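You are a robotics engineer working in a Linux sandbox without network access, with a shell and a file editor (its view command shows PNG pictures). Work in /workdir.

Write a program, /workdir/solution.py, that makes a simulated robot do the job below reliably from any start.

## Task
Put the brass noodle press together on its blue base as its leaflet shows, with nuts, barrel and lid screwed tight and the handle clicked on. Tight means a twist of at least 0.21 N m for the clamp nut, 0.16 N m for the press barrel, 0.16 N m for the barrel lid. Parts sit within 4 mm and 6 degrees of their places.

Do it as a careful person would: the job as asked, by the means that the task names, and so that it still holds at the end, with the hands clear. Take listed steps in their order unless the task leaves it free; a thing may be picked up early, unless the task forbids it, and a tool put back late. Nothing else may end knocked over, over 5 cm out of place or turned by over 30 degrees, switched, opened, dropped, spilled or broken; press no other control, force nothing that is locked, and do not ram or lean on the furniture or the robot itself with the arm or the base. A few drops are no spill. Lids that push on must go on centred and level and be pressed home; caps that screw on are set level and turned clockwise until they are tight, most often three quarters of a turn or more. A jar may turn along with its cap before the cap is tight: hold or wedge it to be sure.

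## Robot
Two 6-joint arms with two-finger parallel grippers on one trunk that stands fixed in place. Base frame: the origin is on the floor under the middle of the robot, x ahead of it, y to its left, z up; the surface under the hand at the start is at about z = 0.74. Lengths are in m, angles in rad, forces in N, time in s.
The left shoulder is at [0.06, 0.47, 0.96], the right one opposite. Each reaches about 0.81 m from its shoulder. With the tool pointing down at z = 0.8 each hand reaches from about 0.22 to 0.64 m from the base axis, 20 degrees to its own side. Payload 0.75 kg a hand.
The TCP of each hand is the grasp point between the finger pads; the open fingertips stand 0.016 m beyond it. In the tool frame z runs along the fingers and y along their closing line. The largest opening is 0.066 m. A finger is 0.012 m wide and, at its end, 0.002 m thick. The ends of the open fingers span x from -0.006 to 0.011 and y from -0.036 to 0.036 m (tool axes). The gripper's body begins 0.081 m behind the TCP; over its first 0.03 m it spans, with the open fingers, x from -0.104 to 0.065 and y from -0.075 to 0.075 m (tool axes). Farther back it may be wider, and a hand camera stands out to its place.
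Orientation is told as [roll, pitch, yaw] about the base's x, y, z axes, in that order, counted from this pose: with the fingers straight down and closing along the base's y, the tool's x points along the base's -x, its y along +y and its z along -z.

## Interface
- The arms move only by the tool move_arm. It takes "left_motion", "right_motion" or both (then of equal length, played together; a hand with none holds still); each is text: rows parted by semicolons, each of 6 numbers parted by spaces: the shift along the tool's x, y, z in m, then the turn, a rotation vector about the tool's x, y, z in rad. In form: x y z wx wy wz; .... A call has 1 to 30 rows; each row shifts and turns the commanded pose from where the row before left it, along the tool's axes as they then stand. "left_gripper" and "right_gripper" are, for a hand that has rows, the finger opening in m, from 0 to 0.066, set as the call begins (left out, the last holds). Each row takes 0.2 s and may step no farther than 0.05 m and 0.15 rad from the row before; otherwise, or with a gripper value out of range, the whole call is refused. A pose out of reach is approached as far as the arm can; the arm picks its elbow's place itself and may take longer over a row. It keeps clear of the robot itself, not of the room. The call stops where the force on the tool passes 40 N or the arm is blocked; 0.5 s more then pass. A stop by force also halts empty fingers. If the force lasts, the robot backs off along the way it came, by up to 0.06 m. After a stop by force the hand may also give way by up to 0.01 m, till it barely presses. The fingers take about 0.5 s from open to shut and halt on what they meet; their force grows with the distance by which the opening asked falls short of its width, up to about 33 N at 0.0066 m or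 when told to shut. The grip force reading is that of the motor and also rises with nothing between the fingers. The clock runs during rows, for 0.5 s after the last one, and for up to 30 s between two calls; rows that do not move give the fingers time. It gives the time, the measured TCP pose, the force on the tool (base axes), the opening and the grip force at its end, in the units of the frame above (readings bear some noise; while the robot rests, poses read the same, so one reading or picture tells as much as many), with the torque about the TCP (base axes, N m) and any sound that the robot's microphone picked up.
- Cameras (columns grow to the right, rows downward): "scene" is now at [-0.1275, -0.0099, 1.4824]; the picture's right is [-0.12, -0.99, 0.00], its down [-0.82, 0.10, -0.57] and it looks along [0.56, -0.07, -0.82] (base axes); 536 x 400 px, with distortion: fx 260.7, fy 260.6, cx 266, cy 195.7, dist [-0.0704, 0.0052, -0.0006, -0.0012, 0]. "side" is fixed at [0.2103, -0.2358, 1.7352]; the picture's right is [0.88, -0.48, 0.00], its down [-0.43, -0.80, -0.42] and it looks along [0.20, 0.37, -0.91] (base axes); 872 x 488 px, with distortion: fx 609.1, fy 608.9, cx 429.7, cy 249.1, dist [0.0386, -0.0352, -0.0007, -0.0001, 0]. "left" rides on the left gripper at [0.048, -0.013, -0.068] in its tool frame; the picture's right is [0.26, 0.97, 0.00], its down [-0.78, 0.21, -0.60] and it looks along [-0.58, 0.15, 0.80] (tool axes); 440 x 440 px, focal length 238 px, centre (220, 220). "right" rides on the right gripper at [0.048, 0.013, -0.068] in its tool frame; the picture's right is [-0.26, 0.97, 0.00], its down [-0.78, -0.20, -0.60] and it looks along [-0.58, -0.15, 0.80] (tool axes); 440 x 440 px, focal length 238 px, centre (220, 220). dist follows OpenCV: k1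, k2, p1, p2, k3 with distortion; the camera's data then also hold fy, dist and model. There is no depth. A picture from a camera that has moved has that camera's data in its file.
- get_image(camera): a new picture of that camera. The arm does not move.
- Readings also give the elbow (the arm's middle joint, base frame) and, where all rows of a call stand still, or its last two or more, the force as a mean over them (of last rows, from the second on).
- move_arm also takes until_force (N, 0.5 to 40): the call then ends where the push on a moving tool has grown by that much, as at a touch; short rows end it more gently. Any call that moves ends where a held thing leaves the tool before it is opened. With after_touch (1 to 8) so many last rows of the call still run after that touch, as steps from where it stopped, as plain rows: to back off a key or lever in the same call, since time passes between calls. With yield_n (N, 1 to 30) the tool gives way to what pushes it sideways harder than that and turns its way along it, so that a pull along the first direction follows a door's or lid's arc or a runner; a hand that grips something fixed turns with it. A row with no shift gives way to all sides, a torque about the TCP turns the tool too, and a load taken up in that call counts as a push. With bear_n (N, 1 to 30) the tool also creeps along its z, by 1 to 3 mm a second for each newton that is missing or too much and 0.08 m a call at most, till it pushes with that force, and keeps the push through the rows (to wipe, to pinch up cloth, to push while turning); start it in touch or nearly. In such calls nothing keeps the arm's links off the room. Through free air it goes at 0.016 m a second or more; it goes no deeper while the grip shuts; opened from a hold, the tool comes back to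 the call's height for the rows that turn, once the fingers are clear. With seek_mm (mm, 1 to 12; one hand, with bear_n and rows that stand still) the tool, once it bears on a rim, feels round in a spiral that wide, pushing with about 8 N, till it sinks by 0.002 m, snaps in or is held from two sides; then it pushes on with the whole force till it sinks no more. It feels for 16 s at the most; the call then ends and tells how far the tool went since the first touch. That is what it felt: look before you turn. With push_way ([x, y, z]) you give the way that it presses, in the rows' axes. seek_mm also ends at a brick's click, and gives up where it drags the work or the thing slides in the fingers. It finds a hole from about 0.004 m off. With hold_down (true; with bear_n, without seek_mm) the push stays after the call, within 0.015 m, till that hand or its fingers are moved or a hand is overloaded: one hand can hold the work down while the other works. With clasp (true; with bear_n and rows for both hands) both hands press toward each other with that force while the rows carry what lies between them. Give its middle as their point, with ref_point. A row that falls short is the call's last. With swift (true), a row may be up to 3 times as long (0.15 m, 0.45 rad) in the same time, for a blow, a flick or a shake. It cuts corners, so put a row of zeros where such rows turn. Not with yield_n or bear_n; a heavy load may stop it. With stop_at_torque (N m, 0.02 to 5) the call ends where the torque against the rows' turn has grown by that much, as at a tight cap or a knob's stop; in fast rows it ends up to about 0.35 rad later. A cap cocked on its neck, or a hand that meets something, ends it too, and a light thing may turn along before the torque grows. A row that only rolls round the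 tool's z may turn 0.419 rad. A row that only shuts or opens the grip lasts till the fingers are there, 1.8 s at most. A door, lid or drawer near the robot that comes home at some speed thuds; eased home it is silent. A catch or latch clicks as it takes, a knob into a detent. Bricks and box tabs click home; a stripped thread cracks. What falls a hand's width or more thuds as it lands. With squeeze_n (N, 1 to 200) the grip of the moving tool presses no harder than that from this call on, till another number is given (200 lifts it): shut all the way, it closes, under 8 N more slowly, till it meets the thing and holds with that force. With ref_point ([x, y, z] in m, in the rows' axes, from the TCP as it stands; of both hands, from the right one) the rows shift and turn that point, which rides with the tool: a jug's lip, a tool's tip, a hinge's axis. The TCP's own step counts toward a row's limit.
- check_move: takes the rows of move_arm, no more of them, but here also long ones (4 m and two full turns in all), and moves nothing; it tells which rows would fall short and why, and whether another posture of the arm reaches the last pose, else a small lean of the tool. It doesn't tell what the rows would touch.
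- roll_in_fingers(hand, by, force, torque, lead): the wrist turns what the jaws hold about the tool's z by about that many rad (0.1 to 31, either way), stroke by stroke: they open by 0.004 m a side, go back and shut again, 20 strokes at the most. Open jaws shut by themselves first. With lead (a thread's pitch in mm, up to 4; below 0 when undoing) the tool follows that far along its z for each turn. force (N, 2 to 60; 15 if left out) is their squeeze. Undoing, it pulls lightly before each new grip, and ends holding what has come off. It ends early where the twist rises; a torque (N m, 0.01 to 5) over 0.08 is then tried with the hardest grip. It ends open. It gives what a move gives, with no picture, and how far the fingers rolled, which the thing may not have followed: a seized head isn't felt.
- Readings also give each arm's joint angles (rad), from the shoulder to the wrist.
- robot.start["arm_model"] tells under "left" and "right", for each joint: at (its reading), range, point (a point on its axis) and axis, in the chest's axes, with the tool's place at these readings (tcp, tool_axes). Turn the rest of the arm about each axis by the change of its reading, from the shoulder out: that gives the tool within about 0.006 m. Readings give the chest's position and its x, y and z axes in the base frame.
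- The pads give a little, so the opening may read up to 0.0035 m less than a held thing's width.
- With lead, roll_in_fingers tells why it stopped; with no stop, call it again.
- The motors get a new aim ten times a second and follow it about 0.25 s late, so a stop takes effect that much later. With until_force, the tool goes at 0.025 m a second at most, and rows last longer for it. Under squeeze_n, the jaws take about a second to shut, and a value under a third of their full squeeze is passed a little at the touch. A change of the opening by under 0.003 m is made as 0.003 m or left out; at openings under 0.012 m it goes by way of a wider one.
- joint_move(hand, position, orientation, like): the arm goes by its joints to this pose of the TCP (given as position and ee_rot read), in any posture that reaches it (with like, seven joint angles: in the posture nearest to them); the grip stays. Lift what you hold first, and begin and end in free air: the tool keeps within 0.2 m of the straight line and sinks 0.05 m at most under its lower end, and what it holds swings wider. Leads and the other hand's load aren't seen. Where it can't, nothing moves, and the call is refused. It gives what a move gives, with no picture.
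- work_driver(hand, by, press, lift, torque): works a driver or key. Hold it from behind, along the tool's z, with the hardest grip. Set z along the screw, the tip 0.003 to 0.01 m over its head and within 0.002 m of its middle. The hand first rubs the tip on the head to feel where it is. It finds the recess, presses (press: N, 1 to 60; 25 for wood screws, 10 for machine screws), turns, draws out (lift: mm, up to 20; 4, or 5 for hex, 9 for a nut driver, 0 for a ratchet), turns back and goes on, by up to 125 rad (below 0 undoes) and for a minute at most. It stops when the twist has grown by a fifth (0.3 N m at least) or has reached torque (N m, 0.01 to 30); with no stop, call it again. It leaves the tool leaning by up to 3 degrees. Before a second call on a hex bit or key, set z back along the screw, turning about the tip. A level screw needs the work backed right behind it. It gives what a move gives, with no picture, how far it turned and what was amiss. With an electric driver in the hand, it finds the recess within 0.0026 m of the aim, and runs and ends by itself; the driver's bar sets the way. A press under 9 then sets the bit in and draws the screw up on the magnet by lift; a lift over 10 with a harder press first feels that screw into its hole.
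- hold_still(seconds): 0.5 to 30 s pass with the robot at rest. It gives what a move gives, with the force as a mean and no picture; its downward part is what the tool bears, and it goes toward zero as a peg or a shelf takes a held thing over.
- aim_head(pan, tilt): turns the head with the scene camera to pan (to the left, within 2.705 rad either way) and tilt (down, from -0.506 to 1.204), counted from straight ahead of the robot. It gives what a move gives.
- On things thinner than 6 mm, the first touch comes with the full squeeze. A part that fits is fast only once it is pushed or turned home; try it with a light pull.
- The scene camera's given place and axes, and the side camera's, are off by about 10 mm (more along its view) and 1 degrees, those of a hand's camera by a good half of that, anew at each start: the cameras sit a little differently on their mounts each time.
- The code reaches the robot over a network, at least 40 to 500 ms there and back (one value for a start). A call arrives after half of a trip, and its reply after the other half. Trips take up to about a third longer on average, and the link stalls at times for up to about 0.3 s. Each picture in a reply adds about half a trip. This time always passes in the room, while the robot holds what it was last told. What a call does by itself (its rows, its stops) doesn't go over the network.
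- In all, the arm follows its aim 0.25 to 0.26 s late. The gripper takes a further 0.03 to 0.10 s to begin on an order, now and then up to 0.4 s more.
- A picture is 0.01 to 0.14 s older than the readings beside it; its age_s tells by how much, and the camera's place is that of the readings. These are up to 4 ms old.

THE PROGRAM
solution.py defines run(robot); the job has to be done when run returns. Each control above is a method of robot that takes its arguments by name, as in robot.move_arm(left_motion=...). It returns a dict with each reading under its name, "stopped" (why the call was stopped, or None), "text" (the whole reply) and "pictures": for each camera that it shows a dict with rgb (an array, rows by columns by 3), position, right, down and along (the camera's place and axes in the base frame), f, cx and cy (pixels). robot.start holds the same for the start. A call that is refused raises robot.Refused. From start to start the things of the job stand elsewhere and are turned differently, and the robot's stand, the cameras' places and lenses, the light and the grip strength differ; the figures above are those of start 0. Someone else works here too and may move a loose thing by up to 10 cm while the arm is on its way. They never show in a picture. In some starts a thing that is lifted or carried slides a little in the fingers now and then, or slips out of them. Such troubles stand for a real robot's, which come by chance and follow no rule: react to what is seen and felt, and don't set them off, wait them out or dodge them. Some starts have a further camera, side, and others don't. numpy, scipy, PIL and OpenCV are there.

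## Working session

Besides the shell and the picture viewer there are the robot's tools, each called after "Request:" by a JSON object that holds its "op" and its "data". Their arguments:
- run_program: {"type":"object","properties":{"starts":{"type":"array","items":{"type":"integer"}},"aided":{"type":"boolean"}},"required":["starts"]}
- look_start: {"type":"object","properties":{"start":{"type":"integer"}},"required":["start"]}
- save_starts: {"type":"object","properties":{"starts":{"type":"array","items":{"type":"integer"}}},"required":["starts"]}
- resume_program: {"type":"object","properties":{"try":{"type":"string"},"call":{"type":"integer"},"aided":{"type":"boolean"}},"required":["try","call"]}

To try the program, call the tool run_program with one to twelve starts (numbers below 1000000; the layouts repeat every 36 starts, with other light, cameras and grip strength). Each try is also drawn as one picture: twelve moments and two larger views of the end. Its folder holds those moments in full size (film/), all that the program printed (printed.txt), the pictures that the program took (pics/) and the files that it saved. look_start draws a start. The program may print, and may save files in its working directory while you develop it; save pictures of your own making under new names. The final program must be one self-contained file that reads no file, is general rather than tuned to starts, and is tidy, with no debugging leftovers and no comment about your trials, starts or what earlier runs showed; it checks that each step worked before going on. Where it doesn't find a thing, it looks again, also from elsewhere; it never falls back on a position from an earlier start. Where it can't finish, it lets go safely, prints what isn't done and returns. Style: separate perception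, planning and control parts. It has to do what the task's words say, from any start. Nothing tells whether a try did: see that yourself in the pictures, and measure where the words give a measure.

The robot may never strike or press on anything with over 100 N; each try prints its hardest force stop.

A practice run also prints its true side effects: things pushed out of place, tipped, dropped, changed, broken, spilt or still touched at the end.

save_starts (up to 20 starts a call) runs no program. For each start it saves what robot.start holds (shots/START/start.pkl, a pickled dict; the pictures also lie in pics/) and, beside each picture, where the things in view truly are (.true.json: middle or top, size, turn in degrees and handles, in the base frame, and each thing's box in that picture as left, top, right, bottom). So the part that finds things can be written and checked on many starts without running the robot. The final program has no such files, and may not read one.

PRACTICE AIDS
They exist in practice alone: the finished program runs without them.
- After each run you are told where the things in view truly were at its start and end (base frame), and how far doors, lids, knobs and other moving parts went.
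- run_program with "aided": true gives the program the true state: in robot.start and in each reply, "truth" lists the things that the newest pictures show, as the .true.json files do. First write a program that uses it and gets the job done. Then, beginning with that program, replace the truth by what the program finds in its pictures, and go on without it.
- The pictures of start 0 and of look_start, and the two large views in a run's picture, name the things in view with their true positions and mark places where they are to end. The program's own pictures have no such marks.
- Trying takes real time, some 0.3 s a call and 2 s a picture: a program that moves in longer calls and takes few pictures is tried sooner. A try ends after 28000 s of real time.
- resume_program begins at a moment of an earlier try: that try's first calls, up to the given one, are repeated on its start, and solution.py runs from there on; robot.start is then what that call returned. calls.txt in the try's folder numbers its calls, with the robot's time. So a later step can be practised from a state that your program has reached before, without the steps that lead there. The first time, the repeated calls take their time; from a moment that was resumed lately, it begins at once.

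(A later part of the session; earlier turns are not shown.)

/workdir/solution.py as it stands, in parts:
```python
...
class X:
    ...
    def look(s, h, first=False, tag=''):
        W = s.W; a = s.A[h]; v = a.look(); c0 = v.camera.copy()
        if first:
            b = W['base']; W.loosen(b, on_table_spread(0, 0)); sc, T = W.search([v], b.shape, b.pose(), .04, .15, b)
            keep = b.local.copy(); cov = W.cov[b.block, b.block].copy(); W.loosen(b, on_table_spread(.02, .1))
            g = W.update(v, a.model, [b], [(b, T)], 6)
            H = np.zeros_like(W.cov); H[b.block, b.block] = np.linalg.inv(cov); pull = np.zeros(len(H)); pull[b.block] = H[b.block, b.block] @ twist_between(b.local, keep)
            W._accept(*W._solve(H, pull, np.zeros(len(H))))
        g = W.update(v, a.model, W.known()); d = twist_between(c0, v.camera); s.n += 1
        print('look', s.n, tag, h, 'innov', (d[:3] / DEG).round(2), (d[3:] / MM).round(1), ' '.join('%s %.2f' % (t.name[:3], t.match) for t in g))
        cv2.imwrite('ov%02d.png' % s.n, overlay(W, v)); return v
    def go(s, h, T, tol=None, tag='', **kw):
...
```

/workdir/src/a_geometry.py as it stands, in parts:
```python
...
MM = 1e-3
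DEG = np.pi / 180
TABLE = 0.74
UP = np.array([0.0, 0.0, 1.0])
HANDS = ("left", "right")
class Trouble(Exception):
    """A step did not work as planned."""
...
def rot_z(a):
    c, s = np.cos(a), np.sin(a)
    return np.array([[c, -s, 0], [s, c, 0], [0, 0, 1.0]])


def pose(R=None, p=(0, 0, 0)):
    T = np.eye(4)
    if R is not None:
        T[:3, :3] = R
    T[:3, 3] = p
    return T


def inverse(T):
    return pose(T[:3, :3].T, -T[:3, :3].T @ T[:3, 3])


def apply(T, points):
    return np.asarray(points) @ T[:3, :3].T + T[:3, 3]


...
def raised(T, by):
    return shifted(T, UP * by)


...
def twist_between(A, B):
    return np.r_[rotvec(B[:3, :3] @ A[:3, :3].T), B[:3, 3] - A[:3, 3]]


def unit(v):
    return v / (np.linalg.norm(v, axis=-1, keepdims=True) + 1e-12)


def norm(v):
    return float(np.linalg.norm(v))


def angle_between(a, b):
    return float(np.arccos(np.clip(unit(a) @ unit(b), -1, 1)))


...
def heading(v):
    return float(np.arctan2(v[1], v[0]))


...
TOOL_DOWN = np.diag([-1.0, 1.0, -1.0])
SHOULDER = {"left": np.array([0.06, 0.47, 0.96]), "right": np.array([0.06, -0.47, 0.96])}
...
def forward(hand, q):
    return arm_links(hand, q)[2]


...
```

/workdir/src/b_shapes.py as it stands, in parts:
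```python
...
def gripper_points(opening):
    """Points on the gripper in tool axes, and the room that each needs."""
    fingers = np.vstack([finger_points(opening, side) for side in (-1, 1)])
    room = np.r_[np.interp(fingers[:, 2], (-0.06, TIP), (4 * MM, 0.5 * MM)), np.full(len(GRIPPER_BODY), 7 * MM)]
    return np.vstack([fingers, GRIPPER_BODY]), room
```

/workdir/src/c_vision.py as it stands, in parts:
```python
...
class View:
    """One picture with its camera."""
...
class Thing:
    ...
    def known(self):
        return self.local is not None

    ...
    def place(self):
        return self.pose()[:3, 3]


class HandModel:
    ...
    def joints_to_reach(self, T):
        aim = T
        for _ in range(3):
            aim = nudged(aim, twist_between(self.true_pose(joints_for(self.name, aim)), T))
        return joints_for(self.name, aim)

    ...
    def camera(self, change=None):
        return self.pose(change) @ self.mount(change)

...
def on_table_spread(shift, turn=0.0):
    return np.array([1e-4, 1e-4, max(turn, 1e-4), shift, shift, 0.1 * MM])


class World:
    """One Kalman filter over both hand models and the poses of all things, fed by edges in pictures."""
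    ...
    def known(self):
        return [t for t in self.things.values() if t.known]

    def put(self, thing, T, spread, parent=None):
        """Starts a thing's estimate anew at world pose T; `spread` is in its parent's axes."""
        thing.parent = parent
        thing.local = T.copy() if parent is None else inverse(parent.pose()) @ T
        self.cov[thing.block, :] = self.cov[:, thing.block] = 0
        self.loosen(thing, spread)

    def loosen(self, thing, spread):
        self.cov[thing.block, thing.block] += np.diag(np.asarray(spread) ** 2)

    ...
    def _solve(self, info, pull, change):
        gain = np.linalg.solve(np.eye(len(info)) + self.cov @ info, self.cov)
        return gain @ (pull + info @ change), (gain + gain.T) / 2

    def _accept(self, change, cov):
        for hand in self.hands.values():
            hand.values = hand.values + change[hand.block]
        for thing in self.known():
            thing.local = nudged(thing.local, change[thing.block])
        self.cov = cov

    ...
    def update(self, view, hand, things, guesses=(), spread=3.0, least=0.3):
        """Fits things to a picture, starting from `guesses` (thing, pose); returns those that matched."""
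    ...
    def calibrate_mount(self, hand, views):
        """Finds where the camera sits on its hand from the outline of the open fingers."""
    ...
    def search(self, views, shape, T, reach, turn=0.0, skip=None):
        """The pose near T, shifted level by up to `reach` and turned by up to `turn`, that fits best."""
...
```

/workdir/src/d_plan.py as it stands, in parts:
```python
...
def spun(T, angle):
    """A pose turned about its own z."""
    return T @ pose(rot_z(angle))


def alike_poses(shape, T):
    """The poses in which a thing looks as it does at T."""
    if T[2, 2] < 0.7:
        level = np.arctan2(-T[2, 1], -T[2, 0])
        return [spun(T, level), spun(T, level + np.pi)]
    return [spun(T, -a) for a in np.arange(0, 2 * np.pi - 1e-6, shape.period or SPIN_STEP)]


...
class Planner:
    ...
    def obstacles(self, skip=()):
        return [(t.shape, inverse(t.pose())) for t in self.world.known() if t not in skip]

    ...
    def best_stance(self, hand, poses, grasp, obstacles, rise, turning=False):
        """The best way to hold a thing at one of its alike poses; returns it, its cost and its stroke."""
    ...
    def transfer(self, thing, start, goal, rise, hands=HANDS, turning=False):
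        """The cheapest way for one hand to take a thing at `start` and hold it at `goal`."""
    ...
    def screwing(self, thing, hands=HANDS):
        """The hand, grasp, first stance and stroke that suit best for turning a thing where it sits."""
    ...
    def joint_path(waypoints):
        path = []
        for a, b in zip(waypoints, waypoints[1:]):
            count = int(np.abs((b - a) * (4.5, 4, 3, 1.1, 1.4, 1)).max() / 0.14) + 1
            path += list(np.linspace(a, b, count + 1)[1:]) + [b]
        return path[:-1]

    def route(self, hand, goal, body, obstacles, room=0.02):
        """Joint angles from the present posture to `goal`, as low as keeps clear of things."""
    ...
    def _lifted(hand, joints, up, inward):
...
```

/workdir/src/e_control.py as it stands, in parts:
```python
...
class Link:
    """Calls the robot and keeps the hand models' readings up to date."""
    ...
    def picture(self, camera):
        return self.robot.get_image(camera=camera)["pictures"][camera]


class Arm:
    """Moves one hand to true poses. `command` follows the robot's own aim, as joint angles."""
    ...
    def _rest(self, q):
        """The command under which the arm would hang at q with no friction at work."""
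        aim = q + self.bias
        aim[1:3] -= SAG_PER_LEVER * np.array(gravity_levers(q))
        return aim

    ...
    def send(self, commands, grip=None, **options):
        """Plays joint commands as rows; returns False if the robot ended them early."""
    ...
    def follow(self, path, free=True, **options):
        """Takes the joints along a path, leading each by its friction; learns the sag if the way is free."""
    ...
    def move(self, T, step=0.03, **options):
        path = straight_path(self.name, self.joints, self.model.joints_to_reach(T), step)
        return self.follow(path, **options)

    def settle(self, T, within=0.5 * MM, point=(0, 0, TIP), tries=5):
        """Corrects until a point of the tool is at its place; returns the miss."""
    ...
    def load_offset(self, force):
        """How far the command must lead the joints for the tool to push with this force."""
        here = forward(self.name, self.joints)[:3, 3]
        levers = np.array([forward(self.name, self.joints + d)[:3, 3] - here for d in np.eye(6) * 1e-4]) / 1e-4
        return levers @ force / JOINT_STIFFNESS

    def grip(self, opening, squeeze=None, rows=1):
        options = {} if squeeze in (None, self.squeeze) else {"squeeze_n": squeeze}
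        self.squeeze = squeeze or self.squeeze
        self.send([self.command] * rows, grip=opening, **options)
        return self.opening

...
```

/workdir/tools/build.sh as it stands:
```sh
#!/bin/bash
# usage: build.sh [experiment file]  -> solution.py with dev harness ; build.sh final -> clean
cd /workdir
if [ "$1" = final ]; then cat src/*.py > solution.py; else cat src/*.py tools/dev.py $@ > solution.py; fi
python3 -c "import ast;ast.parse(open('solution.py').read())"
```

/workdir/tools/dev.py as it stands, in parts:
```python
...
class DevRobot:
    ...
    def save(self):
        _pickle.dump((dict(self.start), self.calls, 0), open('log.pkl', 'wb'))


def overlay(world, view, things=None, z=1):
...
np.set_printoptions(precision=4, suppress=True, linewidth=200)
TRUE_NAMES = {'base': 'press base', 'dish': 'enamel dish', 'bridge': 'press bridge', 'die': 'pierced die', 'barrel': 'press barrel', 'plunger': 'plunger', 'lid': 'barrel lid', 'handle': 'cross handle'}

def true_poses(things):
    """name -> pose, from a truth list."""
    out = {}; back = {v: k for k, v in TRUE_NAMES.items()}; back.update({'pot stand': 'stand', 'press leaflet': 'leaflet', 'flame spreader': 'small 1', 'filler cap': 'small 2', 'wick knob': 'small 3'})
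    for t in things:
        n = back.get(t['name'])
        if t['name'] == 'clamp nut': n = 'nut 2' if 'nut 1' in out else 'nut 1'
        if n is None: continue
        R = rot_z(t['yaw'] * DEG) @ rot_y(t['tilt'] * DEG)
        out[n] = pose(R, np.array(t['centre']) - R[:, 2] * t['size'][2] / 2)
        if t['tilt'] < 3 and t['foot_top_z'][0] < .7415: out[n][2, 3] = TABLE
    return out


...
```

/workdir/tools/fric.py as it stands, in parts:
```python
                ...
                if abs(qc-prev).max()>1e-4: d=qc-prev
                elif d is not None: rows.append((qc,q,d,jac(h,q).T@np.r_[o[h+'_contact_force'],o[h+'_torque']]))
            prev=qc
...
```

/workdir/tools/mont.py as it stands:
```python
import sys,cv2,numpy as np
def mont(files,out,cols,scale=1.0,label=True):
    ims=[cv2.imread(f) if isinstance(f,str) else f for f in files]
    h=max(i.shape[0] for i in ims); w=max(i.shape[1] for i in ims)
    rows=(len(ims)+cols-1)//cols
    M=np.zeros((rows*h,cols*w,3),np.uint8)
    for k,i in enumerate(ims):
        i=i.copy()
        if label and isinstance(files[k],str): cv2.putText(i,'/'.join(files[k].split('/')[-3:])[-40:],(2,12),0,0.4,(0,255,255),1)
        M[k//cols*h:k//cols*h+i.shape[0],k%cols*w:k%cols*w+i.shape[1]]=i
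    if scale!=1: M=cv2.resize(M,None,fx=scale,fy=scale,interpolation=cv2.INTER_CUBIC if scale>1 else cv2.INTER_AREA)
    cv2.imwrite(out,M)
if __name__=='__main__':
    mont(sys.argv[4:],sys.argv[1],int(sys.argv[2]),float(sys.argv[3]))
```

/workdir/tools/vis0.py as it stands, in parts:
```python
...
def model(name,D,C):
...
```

```bash
cd /workdir; cat > src/f_handling.py <<'E'


# ======================================================================================
# Control: taking, carrying, seating and turning things
# ======================================================================================

PARKED = np.array([0.15, -0.5, 1.75, 0.0, 1.75, 0.0])
IN_HAND_SPREAD = np.r_[1.5 * DEG, 2.5 * DEG, 1.5 * DEG, 1.2 * MM, 0.5 * MM, 1.2 * MM]
ON_PRESS_SPREAD = np.r_[[0.4 * DEG] * 3, [0.5 * MM] * 3]


class Handler:
    def __init__(self, world, link, planner):
        self.world, self.link, self.planner = world, link, planner
        self.arms = {h: Arm(h, link) for h in HANDS}

    def held_by(self, arm):
        return next((t for t in self.world.known() if t.parent is arm.model), None)

    def travel(self, arm, joints, opening=None):
        held = self.held_by(arm)
        points, room = gripper_points(max(arm.opening, opening or 0))
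        if held:
            cargo = apply(held.local, held.shape.fixed_edges[::2, :3])
            points, room = np.vstack([points, cargo]), np.r_[room, np.zeros(len(cargo))]
        path = self.planner.route(arm.model, joints, (points, room), self.planner.obstacles([held]))
        if not arm.follow(path, grip=opening):
            raise Trouble("the %s hand was stopped on its way" % arm.name)

    def park(self, arm):
        if np.abs(arm.joints - PARKED).max() > 0.1:
            self.travel(arm, PARKED)

    def use(self, hand):
        for other in self.arms.values():
            if other.name != hand:
                self.park(other)
        return self.arms[hand]

    def look(self, arm):
        view = arm.look()
        return view, self.world.update(view, arm.model, self.world.known())

    def pick(self, arm, thing, grasp, tool):
        relative = inverse(thing.pose()) @ tool
        self.travel(arm, arm.model.joints_to_reach(raised(tool, 0.035)), grasp.opening)
        self.look(arm)
        tool = thing.pose() @ relative
        arm.move(raised(tool, 0.006), step=0.008)
        arm.settle(tool, 0.8 * MM, PINCH)
        self.clasp(arm, thing, grasp)
        arm.move(raised(arm.pose(), 0.03), step=0.01)
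        self.look(arm)

    def clasp(self, arm, thing, grasp):
        local = inverse(arm.pose()) @ thing.pose()
        width = arm.grip(0, rows=3)
        if not grasp.width - 0.0055 < width < grasp.width + 0.003:
            raise Trouble("the %s is not between the fingers" % thing.name)
        local[1, 3] -= apply(local @ grasp.tool, PINCH)[1] if thing.kind != "dish" else 0
        self.world.put(thing, arm.pose() @ local, IN_HAND_SPREAD, arm.model)

    def release(self, arm, thing, opening, T, spread, parent=None):
        arm.relax()
        arm.grip(opening, rows=3)
        self.world.put(thing, T, spread, parent)
E
python3 - <<'E'
s=open('/workdir/src/e_control.py').read()
s=s.replace('''    def grip(self, opening''','''    def relax(self):
        """Stops pushing on whatever the tool touches."""
        self.send([self._rest(self.joints)])

    def push(self, tools, force, **options):
        """Follows tool poses in touch with something, pushing down with about `force`."""
        offset = self.load_offset(-UP * force)
        return self.follow([self.model.joints_to_reach(T) + offset for T in tools], free=False, **options)

    def grip(self, opening''')
open('/workdir/src/e_control.py','w').write(s)
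E
cat > exp/common.py <<'E'
def down(yaw): return rot_z(yaw) @ TOOL_DOWN
SEAT={'dish':(15,19.5),'bridge':(84.7,109),'nut':(93.7,109),'die':(93.7,101.4),'barrel':(94,110),'plunger':(110,189),'lid':(174,236),'handle':(215,236)}
class X(Handler):
    def __init__(s, robot):
        s.r = robot; P = true_poses(robot.start['truth'])
        s.W = W = World(robot.start, list(P)); Handler.__init__(s, W, Link(robot, W), Planner(W)); s.n = 0
        for k, T in P.items(): W.put(W[k], T, on_table_spread(.001, .01))
        for h in HANDS: print('mount', W.calibrate_mount(W.hands[h], [View(robot.start['pictures'][h])]))
    def look(s, a, first=False):
        W = s.W; v = a.look(); c0 = v.camera.copy(); held = s.held_by(a); l0 = held.local.copy() if held else None
        if first:
            b = W['base']; sc, T = W.search([v], b.shape, b.pose(), .04, .15, b)
            keep = b.local.copy(); cov = W.cov[b.block, b.block].copy(); W.loosen(b, on_table_spread(.02, .1))
            g = W.update(v, a.model, [b], [(b, T)], 6)
            H = np.zeros_like(W.cov); H[b.block, b.block] = np.linalg.inv(cov); pull = np.zeros(len(H)); pull[b.block] = H[b.block, b.block] @ twist_between(b.local, keep)
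            W._accept(*W._solve(H, pull, np.zeros(len(H))))
        g = W.update(v, a.model, [t for t in W.known() if t.kind not in ('stand', 'leaflet', 'small')]); d = twist_between(c0, v.camera); s.n += 1
        e = twist_between(l0, held.local) if held else None
        print('look', s.n, a.name[0], (d[:3] / DEG).round(1), (d[3:] / MM).round(1), ' '.join('%s %.2f' % (t.name[:3], t.match) for t in g), *(['held', (e[:3] / DEG).round(1), (e[3:] / MM).round(1)] if held else []))
        if s.r.robot and not s.r.queue: cv2.imwrite('ov%02d.png' % s.n, overlay(W, v))
        return v, g
    def state(s, a, tag=''):
        r = s.link.reply; h = a.name; t = s.held_by(a); B = inverse(s.W['base'].pose())
        T = B @ (t.pose() if t else a.pose())
        print('  st', len(s.r.calls), tag, 't', r['time_s'], (T[:3, 3] / MM).round(1), 'lean', (T[:2, 2] / DEG).round(1), 'w', a.opening, 'F', r[h + '_contact_force'], 'M', r[h + '_torque'], 'lag', ((a.command - a._rest(a.joints)) * 1e3).round(0))
    def truth(s, *names):
        s.link.picture('scene'); B = s.r.truth['press base']; Bi = inverse(pose(rot_z(B['yaw'] * DEG), B['centre'][:2] + [TABLE]))
        for n in names:
            t = s.r.truth.get(TRUE_NAMES.get(n, n))
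            for u in (t if isinstance(t, list) else [t]): print('  true', n, (apply(Bi, u['centre']) / MM).round(1), u['yaw'], u['tilt'], u['foot_top_z'])
    def calib(s, h):
        a = s.use(h); b = s.W['base'].place; hd = heading(b - SHOULDER[h]); far = norm((b - SHOULDER[h])[:2])
        for i, (back, z, spin) in enumerate(((.04, .98, 0), (.0, .94, 1.0), (.0, .95, -1.0))):
            R = down(hd + spin); p = b + R[:, 0] * .02 - unit((b - SHOULDER[h]) * (1, 1, 0)) * max(back, far - .53); p[2] = z
            s.travel(a, a.model.joints_to_reach(pose(R, p))); s.look(a, i == 0)
    def bring(s, name, x=0, hands=HANDS):
        """takes a part and holds it just over its entry"""
        W = s.W; t = W[name]; z, e = SEAT[t.kind]; local = pose(p=(x, 0, z * MM)); rise = (e - z) * MM; turning = t.kind in ('nut', 'barrel', 'lid')
        c, h, g, st = s.planner.transfer(t, t.pose(), W['base'].pose() @ local, rise + .008, hands, turning); a = s.use(h)
        print('==', name, h, 'cost %.1f tilt %d' % (c, angle_between(st.tool[:3, 2], -UP) / DEG), 'call', len(s.r.calls))
        s.pick(a, t, g, st.tool); s.state(a, 'picked'); print('   lean in hand', (t.pose()[:2, 2] / DEG).round(1))
        goal = W['base'].pose() @ local
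        st, c, stroke = s.planner.best_stance(a.model, alike_poses(t.shape, goal), g, s.planner.obstacles([t]), rise + .008, turning)
        local = inverse(W['base'].pose()) @ st.tool @ inverse(g.tool)
        if t.shape.period == 0:
            held = t.local @ g.tool; spin = heading((inverse(t.local)[:3, :3] @ (0, 1, 0))) - np.pi / 2
            t.local = spun(t.local, spin)
        elif (t.local @ g.tool)[1, 1] < 0: t.local = spun(t.local, np.pi)
        tool = lambda up: raised(W['base'].pose() @ local, up) @ inverse(t.local)
        s.travel(a, a.model.joints_to_reach(tool(rise + .015))); s.look(a)
        a.move(tool(rise + .004), step=.005); a.settle(tool(rise + .003), .5 * MM, t.local[:3, 3]); s.look(a); a.settle(tool(rise + .003), .5 * MM, t.local[:3, 3]); s.state(a, 'hover')
        return a, t, g, tool, rise, local, stroke
    def lower(s, a, tool, a0, a1, force=0):
        a.push([tool(u) for u in np.linspace(a0, a1, int(abs(a1 - a0) / .002) + 2)], force); s.state(a, 'lowered to %.0f' % (a1 / MM))
    def leave(s, a, t, g, T=None):
        s.release(a, t, g.opening, t.pose() if T is None else T, np.r_[[2 * DEG] * 3, [1.5 * MM] * 3], s.W['base']); s.state(a, 'released')
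        s.travel(a, s.planner._lifted(a.model, a.joints, .04, 0)); s.look(a); print('   seen at', (t.local[:3, 3] / MM).round(1), (t.local[:2, 2] / DEG).round(1))
    def simple(s, name, hands=HANDS):
        a, t, g, tool, rise, local, _ = s.bring(name, 0, hands)
        s.lower(a, tool, rise + .003, max(0, rise - .008))
        if rise > .008: s.lower(a, tool, rise - .008, 0)
        s.lower(a, tool, 0, 0, 4); s.leave(a, t, g, s.W['base'].pose() @ local); s.truth(name)
def run(robot):
    r = DevRobot(robot, *REPLAY)
    try: main(r)
    finally: r.save()
REPLAY = ()
E
cat > exp/e4.py <<'E'
def main(r):
    x = X(r); W = x.W; x.calib('left')
    x.simple('dish'); x.simple('bridge')
    n = min(('nut 1', 'nut 2'), key=lambda k: norm(W[k].place - SHOULDER['left']))
    sx = min((-.078, .078), key=lambda s_: norm(apply(W['base'].pose(), (s_, 0, 0)) - SHOULDER['left']))
    a, t, g, tool, rise, local, stroke = x.bring(n, sx, ['left'])
    x.lower(a, tool, rise + .003, rise - .003); x.lower(a, tool, rise - .003, rise - .003, 3); x.truth('nuts'); x.look(a)
    for k in range(int(stroke / .6)):
        here = t.pose(); axis = W['base'].pose() @ local; axis[2, 3] = here[2, 3]
        a.push([spun(axis, -(k * .6 + u)) @ inverse(t.local) for u in np.arange(1, 7) * .1], 3); x.state(a, 'turn %.1f' % (k * .6 + .6))
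    x.truth('nuts'); x.leave(a, t, g); x.truth('nuts')
E
tools/build.sh exp/common.py exp/e4.py; python3 - <<'E'
exec(open('/workdir/src/a_geometry.py').read())
print(forward('left',np.array([0.15, -0.5, 1.75, 0.0, 1.75, 0.0])))
E
```

```text
[[-0.97887595  0.14943813  0.13953538  0.2792567 ]
 [ 0.14794263  0.98877108 -0.02108871  0.43686259]
 [-0.14112001  0.         -0.9899925   1.14863851]
 [ 0.          0.          0.          1.        ]]
```

Request:
{"op": "run_program", "data": {"starts": [21], "aided": true}}

```text
start 21: the program ran to its end; ended at 159 s after 95 calls; force stops 0; side effects: none; picture: runs/011_start21/film.png
truly, at the start (base frame, m): press base middle [0.41, 0.125, 0.794], turned -90.0 degrees; enamel dish middle [0.455, 0.335, 0.755], turned 9.0 degrees; press bridge middle [0.272, 0.326, 0.748], turned -96.0 degrees; pierced die middle [0.283, -0.163, 0.748], turned -90.0 degrees; plunger middle [0.526, 0.061, 0.803], turned -60.0 degrees; clamp nut middle [0.28, 0.072, 0.747], turned -1.0 degrees; clamp nut middle [0.52, -0.189, 0.747], turned 99.0 degrees; press barrel middle [0.395, -0.067, 0.767], turned -178.0 degrees; barrel lid middle [0.537, -0.123, 0.749], turned -8.0 degrees; cross handle middle [0.287, -0.041, 0.754], turned -83.0 degrees; pot stand middle [0.435, -0.33, 0.811], turned -90.0 degrees; flame spreader middle [0.275, -0.265, 0.754], turned -90.0 degrees; filler cap middle [0.275, -0.35, 0.748], turned 90.0 degrees; wick knob middle [0.275, -0.425, 0.749], turned 90.0 degrees; press leaflet middle [0.708, 0.165, 0.873], turned -88.0 degrees
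truly, at the end (base frame, m): press base middle [0.41, 0.125, 0.794], turned -90.0 degrees; enamel dish middle [0.481, 0.394, 0.755], turned 7.0 degrees; press bridge middle [0.409, 0.126, 0.833], turned -90.0 degrees; pierced die middle [0.283, -0.163, 0.748], turned -90.0 degrees; plunger middle [0.526, 0.061, 0.803], turned -60.0 degrees; clamp nut middle [0.41, 0.203, 0.849], turned -120.0 degrees; clamp nut middle [0.52, -0.189, 0.747], turned 99.0 degrees; press barrel middle [0.395, -0.067, 0.767], turned -178.0 degrees; barrel lid middle [0.537, -0.123, 0.749], turned -8.0 degrees; cross handle middle [0.287, -0.041, 0.754], turned -83.0 degrees; press leaflet middle [0.708, 0.165, 0.873], turned -88.0 degrees; pot stand middle [0.435, -0.33, 0.811], turned -90.0 degrees; wick knob middle [0.275, -0.425, 0.749], turned 90.0 degrees; filler cap middle [0.275, -0.35, 0.748], turned 90.0 degrees; stove tank middle [0.41, -0.575, 0.798], turned -90.0 degrees; flame spreader middle [0.275, -0.265, 0.754], turned -90.0 degrees
 [ 0.1  0.  -0. ] [0.2 0.1 0.5] bas 0.77 bri 0.71 nut 0.44 held [ 0.  0. -0.] [ 0. -0. -0.]
  st 76 hover t 132.8 [-78.4  -0.  112.2] lean [0.1 0.2] w 0.027 F [3.0, -2.1, -1.9] M [-0.08, -0.07, -0.04] lag [-4. -9.  8. -1. -2.  5.]
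  st 77 lowered to 12 t 135.2 [-79.1   0.2 106.5] lean [ 0.  -0.1] w 0.027 F [0.7, -0.5, 2.2] M [0.06, 0.09, -0.01] lag [ 2. 12.  4.  2. -0. -1.]
  st 78 lowered to 12 t 136.3 [-79.   -0.3 105. ] lean [0. 0.] w 0.027 F [-3.7, 2.5, -0.4] M [-0.08, -0.14, 0.01] lag [ 4.  9. -2. -1.  5.  3.]
  true nuts [-79.   0. 113.] -170.0 2 [0.845, 0.861]
  true nuts [314. 110.   7.] 99.0 0 [0.74, 0.755]
look 18 l [0. 0. 0.] [-0.1 -0.1 -0.2] bas 0.77 bri 0.73 nut 0.42 held [-0.1  0.2 -0. ] [ 0.1  0.  -0.1]
  st 81 turn 0.6 t 139.2 [-78.5  -0.5 103. ] lean [ 0.1 -0. ] w 0.027 F [-5.9, 3.7, -1.1] M [-0.01, -0.1, 0.09] lag [-5. 12. -9.  3.  8. -5.]
  st 82 turn 1.2 t 141.1 [-78.1  -0.3 101.6] lean [ 0.2 -0. ] w 0.027 F [-7.3, 3.9, 0.9] M [-0.32, -0.15, 0.13] lag [ -3.  12.  -7.   1.   6. -13.]
  st 83 turn 1.8 t 142.9 [-78.2  -0.3 101.5] lean [0.1 0.1] w 0.027 F [-7.3, 5.6, 2.8] M [-0.23, -0.01, 0.14] lag [  4.  13.  -5.  -5.   2. -11.]
  st 84 turn 2.4 t 145.0 [-78.1  -0.2 101.2] lean [0.2 0.1] w 0.027 F [-7.5, 4.8, 1.7] M [-0.24, -0.06, 0.15] lag [  3.  12.  -3.  -3.   0. -13.]
  st 85 turn 3.0 t 146.9 [-78.2  -0.1 101.2] lean [-0.1  0.2] w 0.027 F [5.5, -4.6, 2.2] M [0.22, -0.02, 0.15] lag [ 6. -0. 13. -7. -5. -4.]
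  st 86 turn 3.6 t 148.8 [-78.1  -0.2 101. ] lean [-0.  -0.1] w 0.027 F [5.1, -3.5, 0.6] M [-0.03, -0.04, 0.09] lag [ 4. -2.  9. -2. -0. -7.]
  st 87 turn 4.2 t 150.6 [-78.   -0.3 100.8] lean [ 0.1 -0. ] w 0.027 F [6.5, -5.5, 1.8] M [0.0, -0.11, 0.12] lag [  3.  -4.  12.   1.  -5. -12.]
  st 88 turn 4.8 t 152.5 [-78.   -0.6 100.6] lean [-0.1  0.1] w 0.027 F [6.2, -5.4, 2.2] M [0.11, 0.06, 0.11] lag [-4. -3.  9.  0. -1. -7.]
  st 89 turn 5.4 t 154.4 [-78.   -0.5 100.2] lean [0.1 0.2] w 0.027 F [4.9, -4.9, 2.0] M [-0.08, 0.02, 0.1] lag [ -5.  -5.  13.   1.  -6. -11.]
  true nuts [-78.   0. 109.] -120.0 0 [0.842, 0.857]
  true nuts [314. 110.   7.] 99.0 0 [0.74, 0.755]
  st 92 released t 156.9 [-77.7  -5.8 121.6] lean [0.6 2.1] w 0.0439 F [3.7, -2.4, -0.2] M [0.1, 0.04, 0.03] lag [ 0.  2. -2. -5.  7.  3.]
look 19 l [-0.1  0.1  0. ] [-0.4  0.4 -0. ] bas 0.77 dis 0.42 bri 0.64 nut 0.54 han 0.58
   seen at [-77.7  -0.6 100.4] [-0.2  0.9]
  true nuts [-78.   0. 109.] -120.0 0 [0.842, 0.857]
  true nuts [314. 110.   7.] 99.0 0 [0.74, 0.755]
```

```bash
cd /workdir; cut -c1-210 runs/011_start21/printed.txt | head -62; python3 tools/mont.py v/m.png 3 1 runs/011_start21/ov0{4,5,6,7,8}.png runs/011_start21/ov12.png
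```

```text
mount 0.869223888942161
mount 0.813498779104333
look 1 l [ 0.1 -1.1  0.2] [-1.1 -0.8 -0.6] bas 0.73 dis 0.71 plu 0.71 nut 0.72 nut 0.71 lid 0.71 han 0.66
look 2 l [ 0.  -0.3  0.1] [ 0.3 -0.4  0.4] bas 0.75 dis 0.78 bri 0.80 bar 0.74
look 3 l [ 0.   0.3 -0.1] [-0.1 -0.6 -0.4] bas 0.77 die 0.68 plu 0.71 nut 0.67 bar 0.73 lid 0.73 han 0.60
== dish left cost 0.0 tilt 0 call 7
look 4 l [-0.1 -0.  -0.1] [ 0.2 -0.4 -0.8] bas 0.59
look 5 l [-0.   0.2 -0.1] [ 0.6 -1.5 -2.5] bas 0.61 held [0. 0. 0.] [0. 0. 0.]
  st 16 picked t 31.8 [-206.1   48.1   28.1] lean [-0.4 -0.2] w 0.0 F [0.4, 0.6, -4.5] M [-0.05, -0.09, 0.04] lag [-0. -9. -8. -2.  2.  4.]
   lean in hand [-0.2  0.4]
look 6 l [0.1 0.1 0.1] [-0.3  1.2  0.6] bas 0.48 nut 0.70 bar 0.76 held [0. 0. 0.] [0. 0. 0.]
look 7 l [ 0.1 -0.   0. ] [-0.3  0.4  0.7] bas 0.47 nut 0.68 bar 0.80 held [0. 0. 0.] [0. 0. 0.]
  st 26 hover t 48.2 [-0.5 -0.4 21.8] lean [0.3 0.2] w 0.0 F [0.3, 0.6, -4.7] M [-0.09, -0.03, -0.02] lag [-0. -9. -8. -2.  2.  5.]
  st 27 lowered to 0 t 49.9 [ 0.4  0.  19.2] lean [-0.3 -0.3] w 0.0 F [-0.6, 0.0, 2.9] M [0.13, 0.06, -0.04] lag [-1. 21.  0.  0.  0. -1.]
  st 28 lowered to 0 t 50.9 [-0.2 -0.4 16.5] lean [-0.1 -0.1] w 0.0 F [-4.7, 4.2, 1.4] M [-0.09, -0.09, 0.0] lag [-2. 17. -4. -2.  2. -1.]
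  st 30 released t 53.2 [ 35.2 -38.   42.4] lean [ 0.3 -0.2] w 0.022 F [3.7, -4.5, -3.0] M [0.1, 0.0, 0.04] lag [-0.  1. -1. -1.  1.  1.]
look 8 l [-0.  0.  0.] [-0.2  0.1 -0.8] bas 0.61 nut 0.71 lid 0.74 han 0.57
   seen at [-0.  0. 15.] [-0. -0.]
  true dish [-269.   71.   15.] 7.0 0 [0.74, 0.77]
== bridge left cost 0.6 tilt 7 call 33
look 9 l [-0.   0.2  0.1] [-0.4  0.7  2.2] bas 0.70 bri 0.62 nut 0.67 han 0.62
look 10 l [0.  0.2 0. ] [ 0.5 -0.   0.2] bas 0.66 bri 0.63 nut 0.72 held [ 0.2 -0.7  0. ] [-0.5  0.1 -0.2]
  st 45 picked t 77.3 [-202.3 -135.5   29.3] lean [-0.1  0.3] w 0.0576 F [0.8, -0.6, -8.9] M [-0.1, -0.08, 0.09] lag [ 1. -9. -8.  2.  3. -5.]
   lean in hand [0.3 0.1]
look 11 l [-0.  -0.2  0.1] [-0.9 -0.6 -0.4] bas 0.86 dis 0.67 bri 0.61 die 0.66 nut 0.70 nut 0.70 bar 0.67 lid 0.77 held [-0.  -0.  -0.1] [-0. -0.  0.]
look 12 l [0. 0. 0.] [-0.3  0.2 -0. ] bas 0.85 dis 0.47 bri 0.61 nut 0.68 nut 0.71 bar 0.73 lid 0.78 held [ 0.  0. -0.] [ 0.  0. -0.]
  st 55 hover t 93.8 [  0.    0.1 111.1] lean [-0.1  0. ] w 0.0576 F [5.2, -5.6, -1.2] M [0.02, 0.1, -0.01] lag [ 3. -2.  4. -2. -2.  3.]
  st 56 lowered to 16 t 96.8 [ -0.    0.4 103.5] lean [-0.1 -0.1] w 0.0576 F [1.8, -0.7, 0.9] M [0.03, 0.12, -0.04] lag [ 1. 13.  9. -1. -5.  5.]
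  st 57 lowered to 0 t 99.5 [-0.1  0.2 88. ] lean [-0.1 -0.1] w 0.0576 F [0.8, -0.5, 1.3] M [0.04, 0.12, -0.05] lag [ 0. 15.  8. -1. -6.  7.]
  st 58 lowered to 0 t 100.5 [-0.  -0.6 85. ] lean [-0.   0.1] w 0.0576 F [6.2, -7.7, 4.8] M [0.26, 0.04, 0.04] lag [ 1. 12.  9.  4. -6.  0.]
  st 60 released t 102.9 [  5.1  -0.1 103.7] lean [-8.3  0.1] w 0.0659 F [6.4, -5.3, -1.4] M [0.03, 0.11, 0.0] lag [ 0.  0. -1.  4. -0.  1.]
look 13 l [ 0.1  0.1 -0.1] [ 0.2 -0.   0.6] bas 0.82 dis 0.47 bri 0.60 die 0.68 nut 0.61 nut 0.71 bar 0.68 lid 0.76
   seen at [-0.2 -0.6 85.3] [-0.5  0.1]
  true bridge [-1. -1. 93.] -90.0 0 [0.825, 0.842]
== nut 1 left cost 0.3 tilt 0 call 63
look 14 l [-0.2  0.3  0. ] [1.1 0.6 0.3] bas 0.65 nut 0.74 nut 0.66 bar 0.66 lid 0.81 han 0.62
look 15 l [ 0.   0.1 -0.1] [0.2 0.2 0.8] bas 0.54 nut 0.63 nut 0.62 bar 0.66 held [ 0.1 -1.9  0. ] [ 1.3 -0.1  0.5]
  st 70 picked t 116.9 [  52.9 -129.2   25.1] lean [-1.4 -0.7] w 0.027 F [0.5, 1.2, -5.5] M [-0.06, -0.11, -0.09] lag [-1. -8. -8. -0.  3. -2.]
   lean in hand [-0.7  1.4]
look 16 l [ 0.4  0.1 -0. ] [-0.8 -0.  -0.6] bas 0.75 bri 0.67 nut 0.36 held [ 0.1 -0.1  0. ] [-0.1  0.   0.2]
look 17 l [ 0.1  0.  -0. ] [0.2 0.1 0.5] bas 0.77 bri 0.71 nut 0.44 held [ 0.  0. -0.] [ 0. -0. -0.]
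  st 76 hover t 132.8 [-78.4  -0.  112.2] lean [0.1 0.2] w 0.027 F [3.0, -2.1, -1.9] M [-0.08, -0.07, -0.04] lag [-4. -9.  8. -1. -2.  5.]
  st 77 lowered to 12 t 135.2 [-79.1   0.2 106.5] lean [ 0.  -0.1] w 0.027 F [0.7, -0.5, 2.2] M [0.06, 0.09, -0.01] lag [ 2. 12.  4.  2. -0. -1.]
  st 78 lowered to 12 t 136.3 [-79.   -0.3 105. ] lean [0. 0.] w 0.027 F [-3.7, 2.5, -0.4] M [-0.08, -0.14, 0.01] lag [ 4.  9. -2. -1.  5.  3.]
  true nuts [-79.   0. 113.] -170.0 2 [0.845, 0.861]
  true nuts [314. 110.   7.] 99.0 0 [0.74, 0.755]
look 18 l [0. 0. 0.] [-0.1 -0.1 -0.2] bas 0.77 bri 0.73 nut 0.42 held [-0.1  0.2 -0. ] [ 0.1  0.  -0.1]
  st 81 turn 0.6 t 139.2 [-78.5  -0.5 103. ] lean [ 0.1 -0. ] w 0.027 F [-5.9, 3.7, -1.1] M [-0.01, -0.1, 0.09] lag [-5. 12. -9.  3.  8. -5.]
  st 82 turn 1.2 t 141.1 [-78.1  -0.3 101.6] lean [ 0.2 -0. ] w 0.027 F [-7.3, 3.9, 0.9] M [-0.32, -0.15, 0.13] lag [ -3.  12.  -7.   1.   6. -13.]
  st 83 turn 1.8 t 142.9 [-78.2  -0.3 101.5] lean [0.1 0.1] w 0.027 F [-7.3, 5.6, 2.8] M [-0.23, -0.01, 0.14] lag [  4.  13.  -5.  -5.   2. -11.]
  st 84 turn 2.4 t 145.0 [-78.1  -0.2 101.2] lean [0.2 0.1] w 0.027 F [-7.5, 4.8, 1.7] M [-0.24, -0.06, 0.15] lag [  3.  12.  -3.  -3.   0. -13.]
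  st 85 turn 3.0 t 146.9 [-78.2  -0.1 101.2] lean [-0.1  0.2] w 0.027 F [5.5, -4.6, 2.2] M [0.22, -0.02, 0.15] lag [ 6. -0. 13. -7. -5. -4.]
  st 86 turn 3.6 t 148.8 [-78.1  -0.2 101. ] lean [-0.  -0.1] w 0.027 F [5.1, -3.5, 0.6] M [-0.03, -0.04, 0.09] lag [ 4. -2.  9. -2. -0. -7.]
  st 87 turn 4.2 t 150.6 [-78.   -0.3 100.8] lean [ 0.1 -0. ] w 0.027 F [6.5, -5.5, 1.8] M [0.0, -0.11, 0.12] lag [  3.  -4.  12.   1.  -5. -12.]
  st 88 turn 4.8 t 152.5 [-78.   -0.6 100.6] lean [-0.1  0.1] w 0.027 F [6.2, -5.4, 2.2] M [0.11, 0.06, 0.11] lag [-4. -3.  9.  0. -1. -7.]
  st 89 turn 5.4 t 154.4 [-78.   -0.5 100.2] lean [0.1 0.2] w 0.027 F [4.9, -4.9, 2.0] M [-0.08, 0.02, 0.1] lag [ -5.  -5.  13.   1.  -6. -11.]
  true nuts [-78.   0. 109.] -120.0 0 [0.842, 0.857]
  true nuts [314. 110.   7.] 99.0 0 [0.74, 0.755]
  st 92 released t 156.9 [-77.7  -5.8 121.6] lean [0.6 2.1] w 0.0439 F [3.7, -2.4, -0.2] M [0.1, 0.04, 0.03] lag [ 0.  2. -2. -5.  7.  3.]
look 19 l [-0.1  0.1  0. ] [-0.4  0.4 -0. ] bas 0.77 dis 0.42 bri 0.64 nut 0.54 han 0.58
   seen at [-77.7  -0.6 100.4] [-0.2  0.9]
  true nuts [-78.   0. 109.] -120.0 0 [0.842, 0.857]
```

View /workdir/v/m.png

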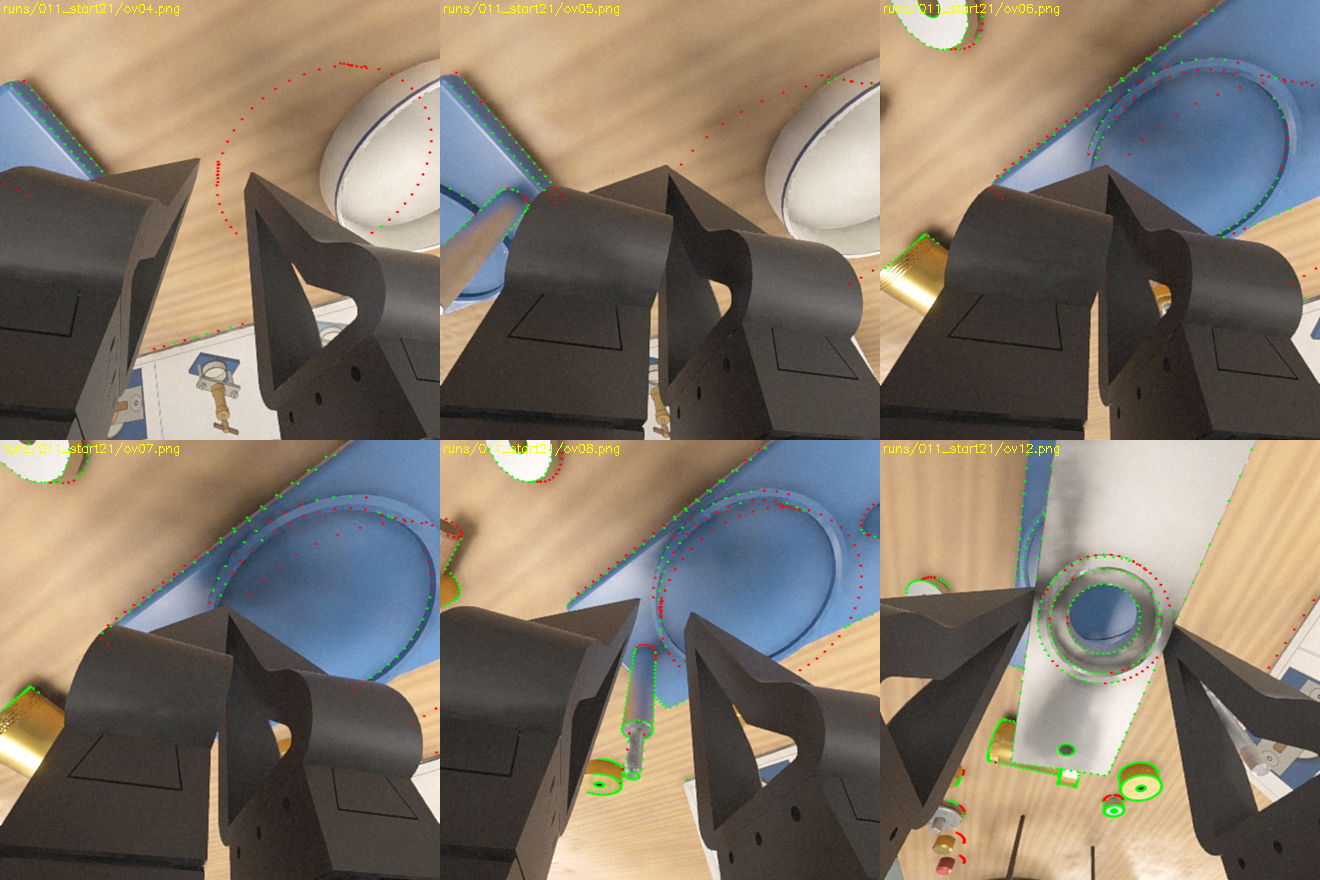

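```bash
cd /workdir; tail -3 runs/011_start21/calls.txt | cut -c1-150; cat >> exp/e4.py <<'E'
    x.link.picture('left') if 0 else None
    for rep in range(8):
        c, h, g, st, stroke = x.planner.screwing(t, ['left'])
        if rep: a.follow(x.planner.joint_path([a.joints, st.joints]))
        else: x.travel(a, st.joints)
        a.settle(st.tool, .8 * MM, PINCH); x.clasp(a, t, g); x.state(a, 'gripped'); axis0 = t.pose(); axis0[:3, :3] = rot_z(heading(axis0[:3, 0])); axis0[:2, 3] = (W['base'].pose() @ local)[:2, 3]; stop = False
        for k in range(int(stroke / 1.8)):
            axis = axis0.copy(); axis[2, 3] = t.place[2]
            ok = a.push([spun(axis, -(k * 1.8 + u)) @ inverse(t.local) for u in np.arange(1, 19) * .1], 2, stop_at_torque=.2); x.state(a, 'turn %.1f' % (k * 1.8 + 1.8))
            if not ok: stop = True; break
        x.truth('nuts')
        if stop:
            for u in range(8):
                a.send([a.command + (0, 0, 0, 0, 0, -.012)], ); x.state(a, 'more')
            x.truth('nuts')
        x.release(a, t, g.opening, t.pose(), np.r_[[2 * DEG] * 3, [1.5 * MM] * 3], W['base'])
        if stop: break
    x.travel(a, x.planner._lifted(a.model, a.joints, .04, 0)); x.look(a); print(t.local[:3, 3])
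REPLAY = ('/workdir/runs/011_start21', 95)
E
tools/build.sh exp/common.py exp/e4.py
```

```text
93 158.0 s move_arm
94 158.2 s get_image
95 158.9 s get_image
```

Request:
{"op": "resume_program", "data": {"try": "011_start21", "call": 95, "aided": true}}

```text
start 21: the program ran to its end; ended at 393 s after 90 calls; force stops 0; side effects: none; picture: runs/012_start21/film.png
truly, at the start (base frame, m): press base middle [0.41, 0.125, 0.794], turned -90.0 degrees; enamel dish middle [0.455, 0.335, 0.755], turned 9.0 degrees; press bridge middle [0.272, 0.326, 0.748], turned -96.0 degrees; pierced die middle [0.283, -0.163, 0.748], turned -90.0 degrees; plunger middle [0.526, 0.061, 0.803], turned -60.0 degrees; clamp nut middle [0.28, 0.072, 0.747], turned -1.0 degrees; clamp nut middle [0.52, -0.189, 0.747], turned 99.0 degrees; press barrel middle [0.395, -0.067, 0.767], turned -178.0 degrees; barrel lid middle [0.537, -0.123, 0.749], turned -8.0 degrees; cross handle middle [0.287, -0.041, 0.754], turned -83.0 degrees; pot stand middle [0.435, -0.33, 0.811], turned -90.0 degrees; flame spreader middle [0.275, -0.265, 0.754], turned -90.0 degrees; filler cap middle [0.275, -0.35, 0.748], turned 90.0 degrees; wick knob middle [0.275, -0.425, 0.749], turned 90.0 degrees; press leaflet middle [0.708, 0.165, 0.873], turned -88.0 degrees
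truly, at the end (base frame, m): press base middle [0.41, 0.125, 0.794], turned -90.0 degrees; enamel dish middle [0.481, 0.394, 0.755], turned 7.0 degrees; press bridge middle [0.409, 0.126, 0.833], turned -90.0 degrees; pierced die middle [0.283, -0.163, 0.748], turned -90.0 degrees; plunger middle [0.526, 0.061, 0.803], turned -60.0 degrees; clamp nut middle [0.409, 0.203, 0.842], turned 132.0 degrees; clamp nut middle [0.52, -0.189, 0.747], turned 99.0 degrees; press barrel middle [0.395, -0.067, 0.767], turned -178.0 degrees; barrel lid middle [0.537, -0.123, 0.749], turned -8.0 degrees; cross handle middle [0.287, -0.041, 0.754], turned -83.0 degrees; press leaflet middle [0.708, 0.165, 0.873], turned -88.0 degrees; pot stand middle [0.435, -0.33, 0.811], turned -90.0 degrees; wick knob middle [0.275, -0.425, 0.749], turned 90.0 degrees; filler cap middle [0.275, -0.35, 0.748], turned 90.0 degrees; stove tank middle [0.41, -0.575, 0.798], turned -90.0 degrees; flame spreader middle [0.275, -0.265, 0.754], turned -90.0 degrees
t 345.5 [-77.8  -0.6  93.5] lean [-0.2 -0.2] w 0.027 F [0.7, -2.0, -0.1] M [0.14, -0.08, 0.07] lag [-1. -7. -1. -3. -0.  1.]
  st 157 turn 1.8 t 351.4 [-77.8  -0.9  92.9] lean [-0.1  0.1] w 0.027 F [-7.9, 4.7, 0.3] M [-0.36, -0.13, 0.15] lag [  2.  13. -10.  -4.   5. -12.]
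  st 158 turn 3.6 t 355.6 [-77.9  -0.9  92.7] lean [-0.3 -0.1] w 0.027 F [2.5, -3.2, -0.2] M [-0.08, -0.07, 0.06] lag [ 4. -1.  2. -4.  6. -5.]
  st 159 turn 5.4 t 359.9 [-78.   -0.7  92.1] lean [-0.  0.] w 0.027 F [4.5, -5.1, 3.9] M [0.24, 0.1, 0.16] lag [-5. -3.  7. -1.  3. -4.]
  true nuts [-78.  -1. 102.] 154.0 0 [0.835, 0.85]
  true nuts [314. 110.   7.] 99.0 0 [0.74, 0.755]
  st 170 gripped t 380.0 [-78.2  -1.3  92.2] lean [0.1 0.1] w 0.0274 F [-0.8, 1.8, -0.8] M [0.05, 0.03, 0.14] lag [ 4.  2. -8.  0.  0. -4.]
   [171] stopped in row 4 (left hand): the torque grew by the amount asked; the commanded pose is now the measured one
  st 171 turn 1.8 t 381.6 [-78.2  -1.2  92.4] lean [0.1 0.2] w 0.027 F [3.5, -1.7, 1.6] M [0.06, 0.11, -0.18] lag [0. 0. 0. 0. 0. 0.]
  true nuts [-78.  -1. 102.] 134.0 0 [0.835, 0.85]
  true nuts [314. 110.   7.] 99.0 0 [0.74, 0.755]
  st 173 more t 382.7 [-78.1  -1.3  92.4] lean [0.  0.1] w 0.027 F [1.8, -2.4, 0.3] M [0.1, 0.17, 0.01] lag [  0.   1.  -2.  -1.   2. -11.]
  st 174 more t 383.6 [-78.1  -1.3  92.4] lean [0.  0.1] w 0.027 F [2.2, -2.4, 0.6] M [0.14, 0.05, 0.44] lag [  0.   1.  -2.  -1.   2. -23.]
  st 175 more t 384.4 [-78.1  -1.2  92.5] lean [0.  0.1] w 0.027 F [0.3, -0.9, 0.7] M [0.12, 0.01, 0.56] lag [  0.   1.  -2.  -0.   3. -30.]
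  st 176 more t 385.3 [-78.1  -1.3  92.4] lean [-0.1  0.2] w 0.027 F [1.5, -2.5, 2.4] M [0.18, 0.12, 0.55] lag [  1.   1.  -1.  -4.   2. -33.]
  st 177 more t 386.1 [-78.1  -1.2  92.4] lean [-0.2  0.3] w 0.027 F [0.4, -2.9, 2.1] M [0.08, 0.06, 0.6] lag [  3.   1.  -2.  -6.   3. -31.]
  st 178 more t 387.0 [-78.2  -1.4  92.5] lean [-0.2  0.3] w 0.027 F [-3.3, 1.3, -0.9] M [-0.13, -0.18, 0.66] lag [  3.   2.  -2.  -6.   3. -34.]
  st 179 more t 387.9 [-78.2  -1.3  92.5] lean [-0.2  0.3] w 0.027 F [-3.1, 1.4, 0.3] M [-0.14, -0.19, 0.68] lag [  3.   1.  -2.  -6.   2. -36.]
  st 180 more t 388.7 [-78.5  -1.5  92.5] lean [-0.   0.3] w 0.0272 F [-5.4, 2.4, -0.6] M [-0.14, -0.11, 0.75] lag [  2.   1.  -1.  -4.   0. -36.]
  true nuts [-78.  -1. 102.] 133.0 0 [0.835, 0.85]
  true nuts [314. 110.   7.] 99.0 0 [0.74, 0.755]
look 20 l [ 0.1  0.  -0.1] [0.2 0.2 0.5] bas 0.76 dis 0.48 bri 0.67 nut 0.44
[-0.0789 -0.0009  0.0929]
```

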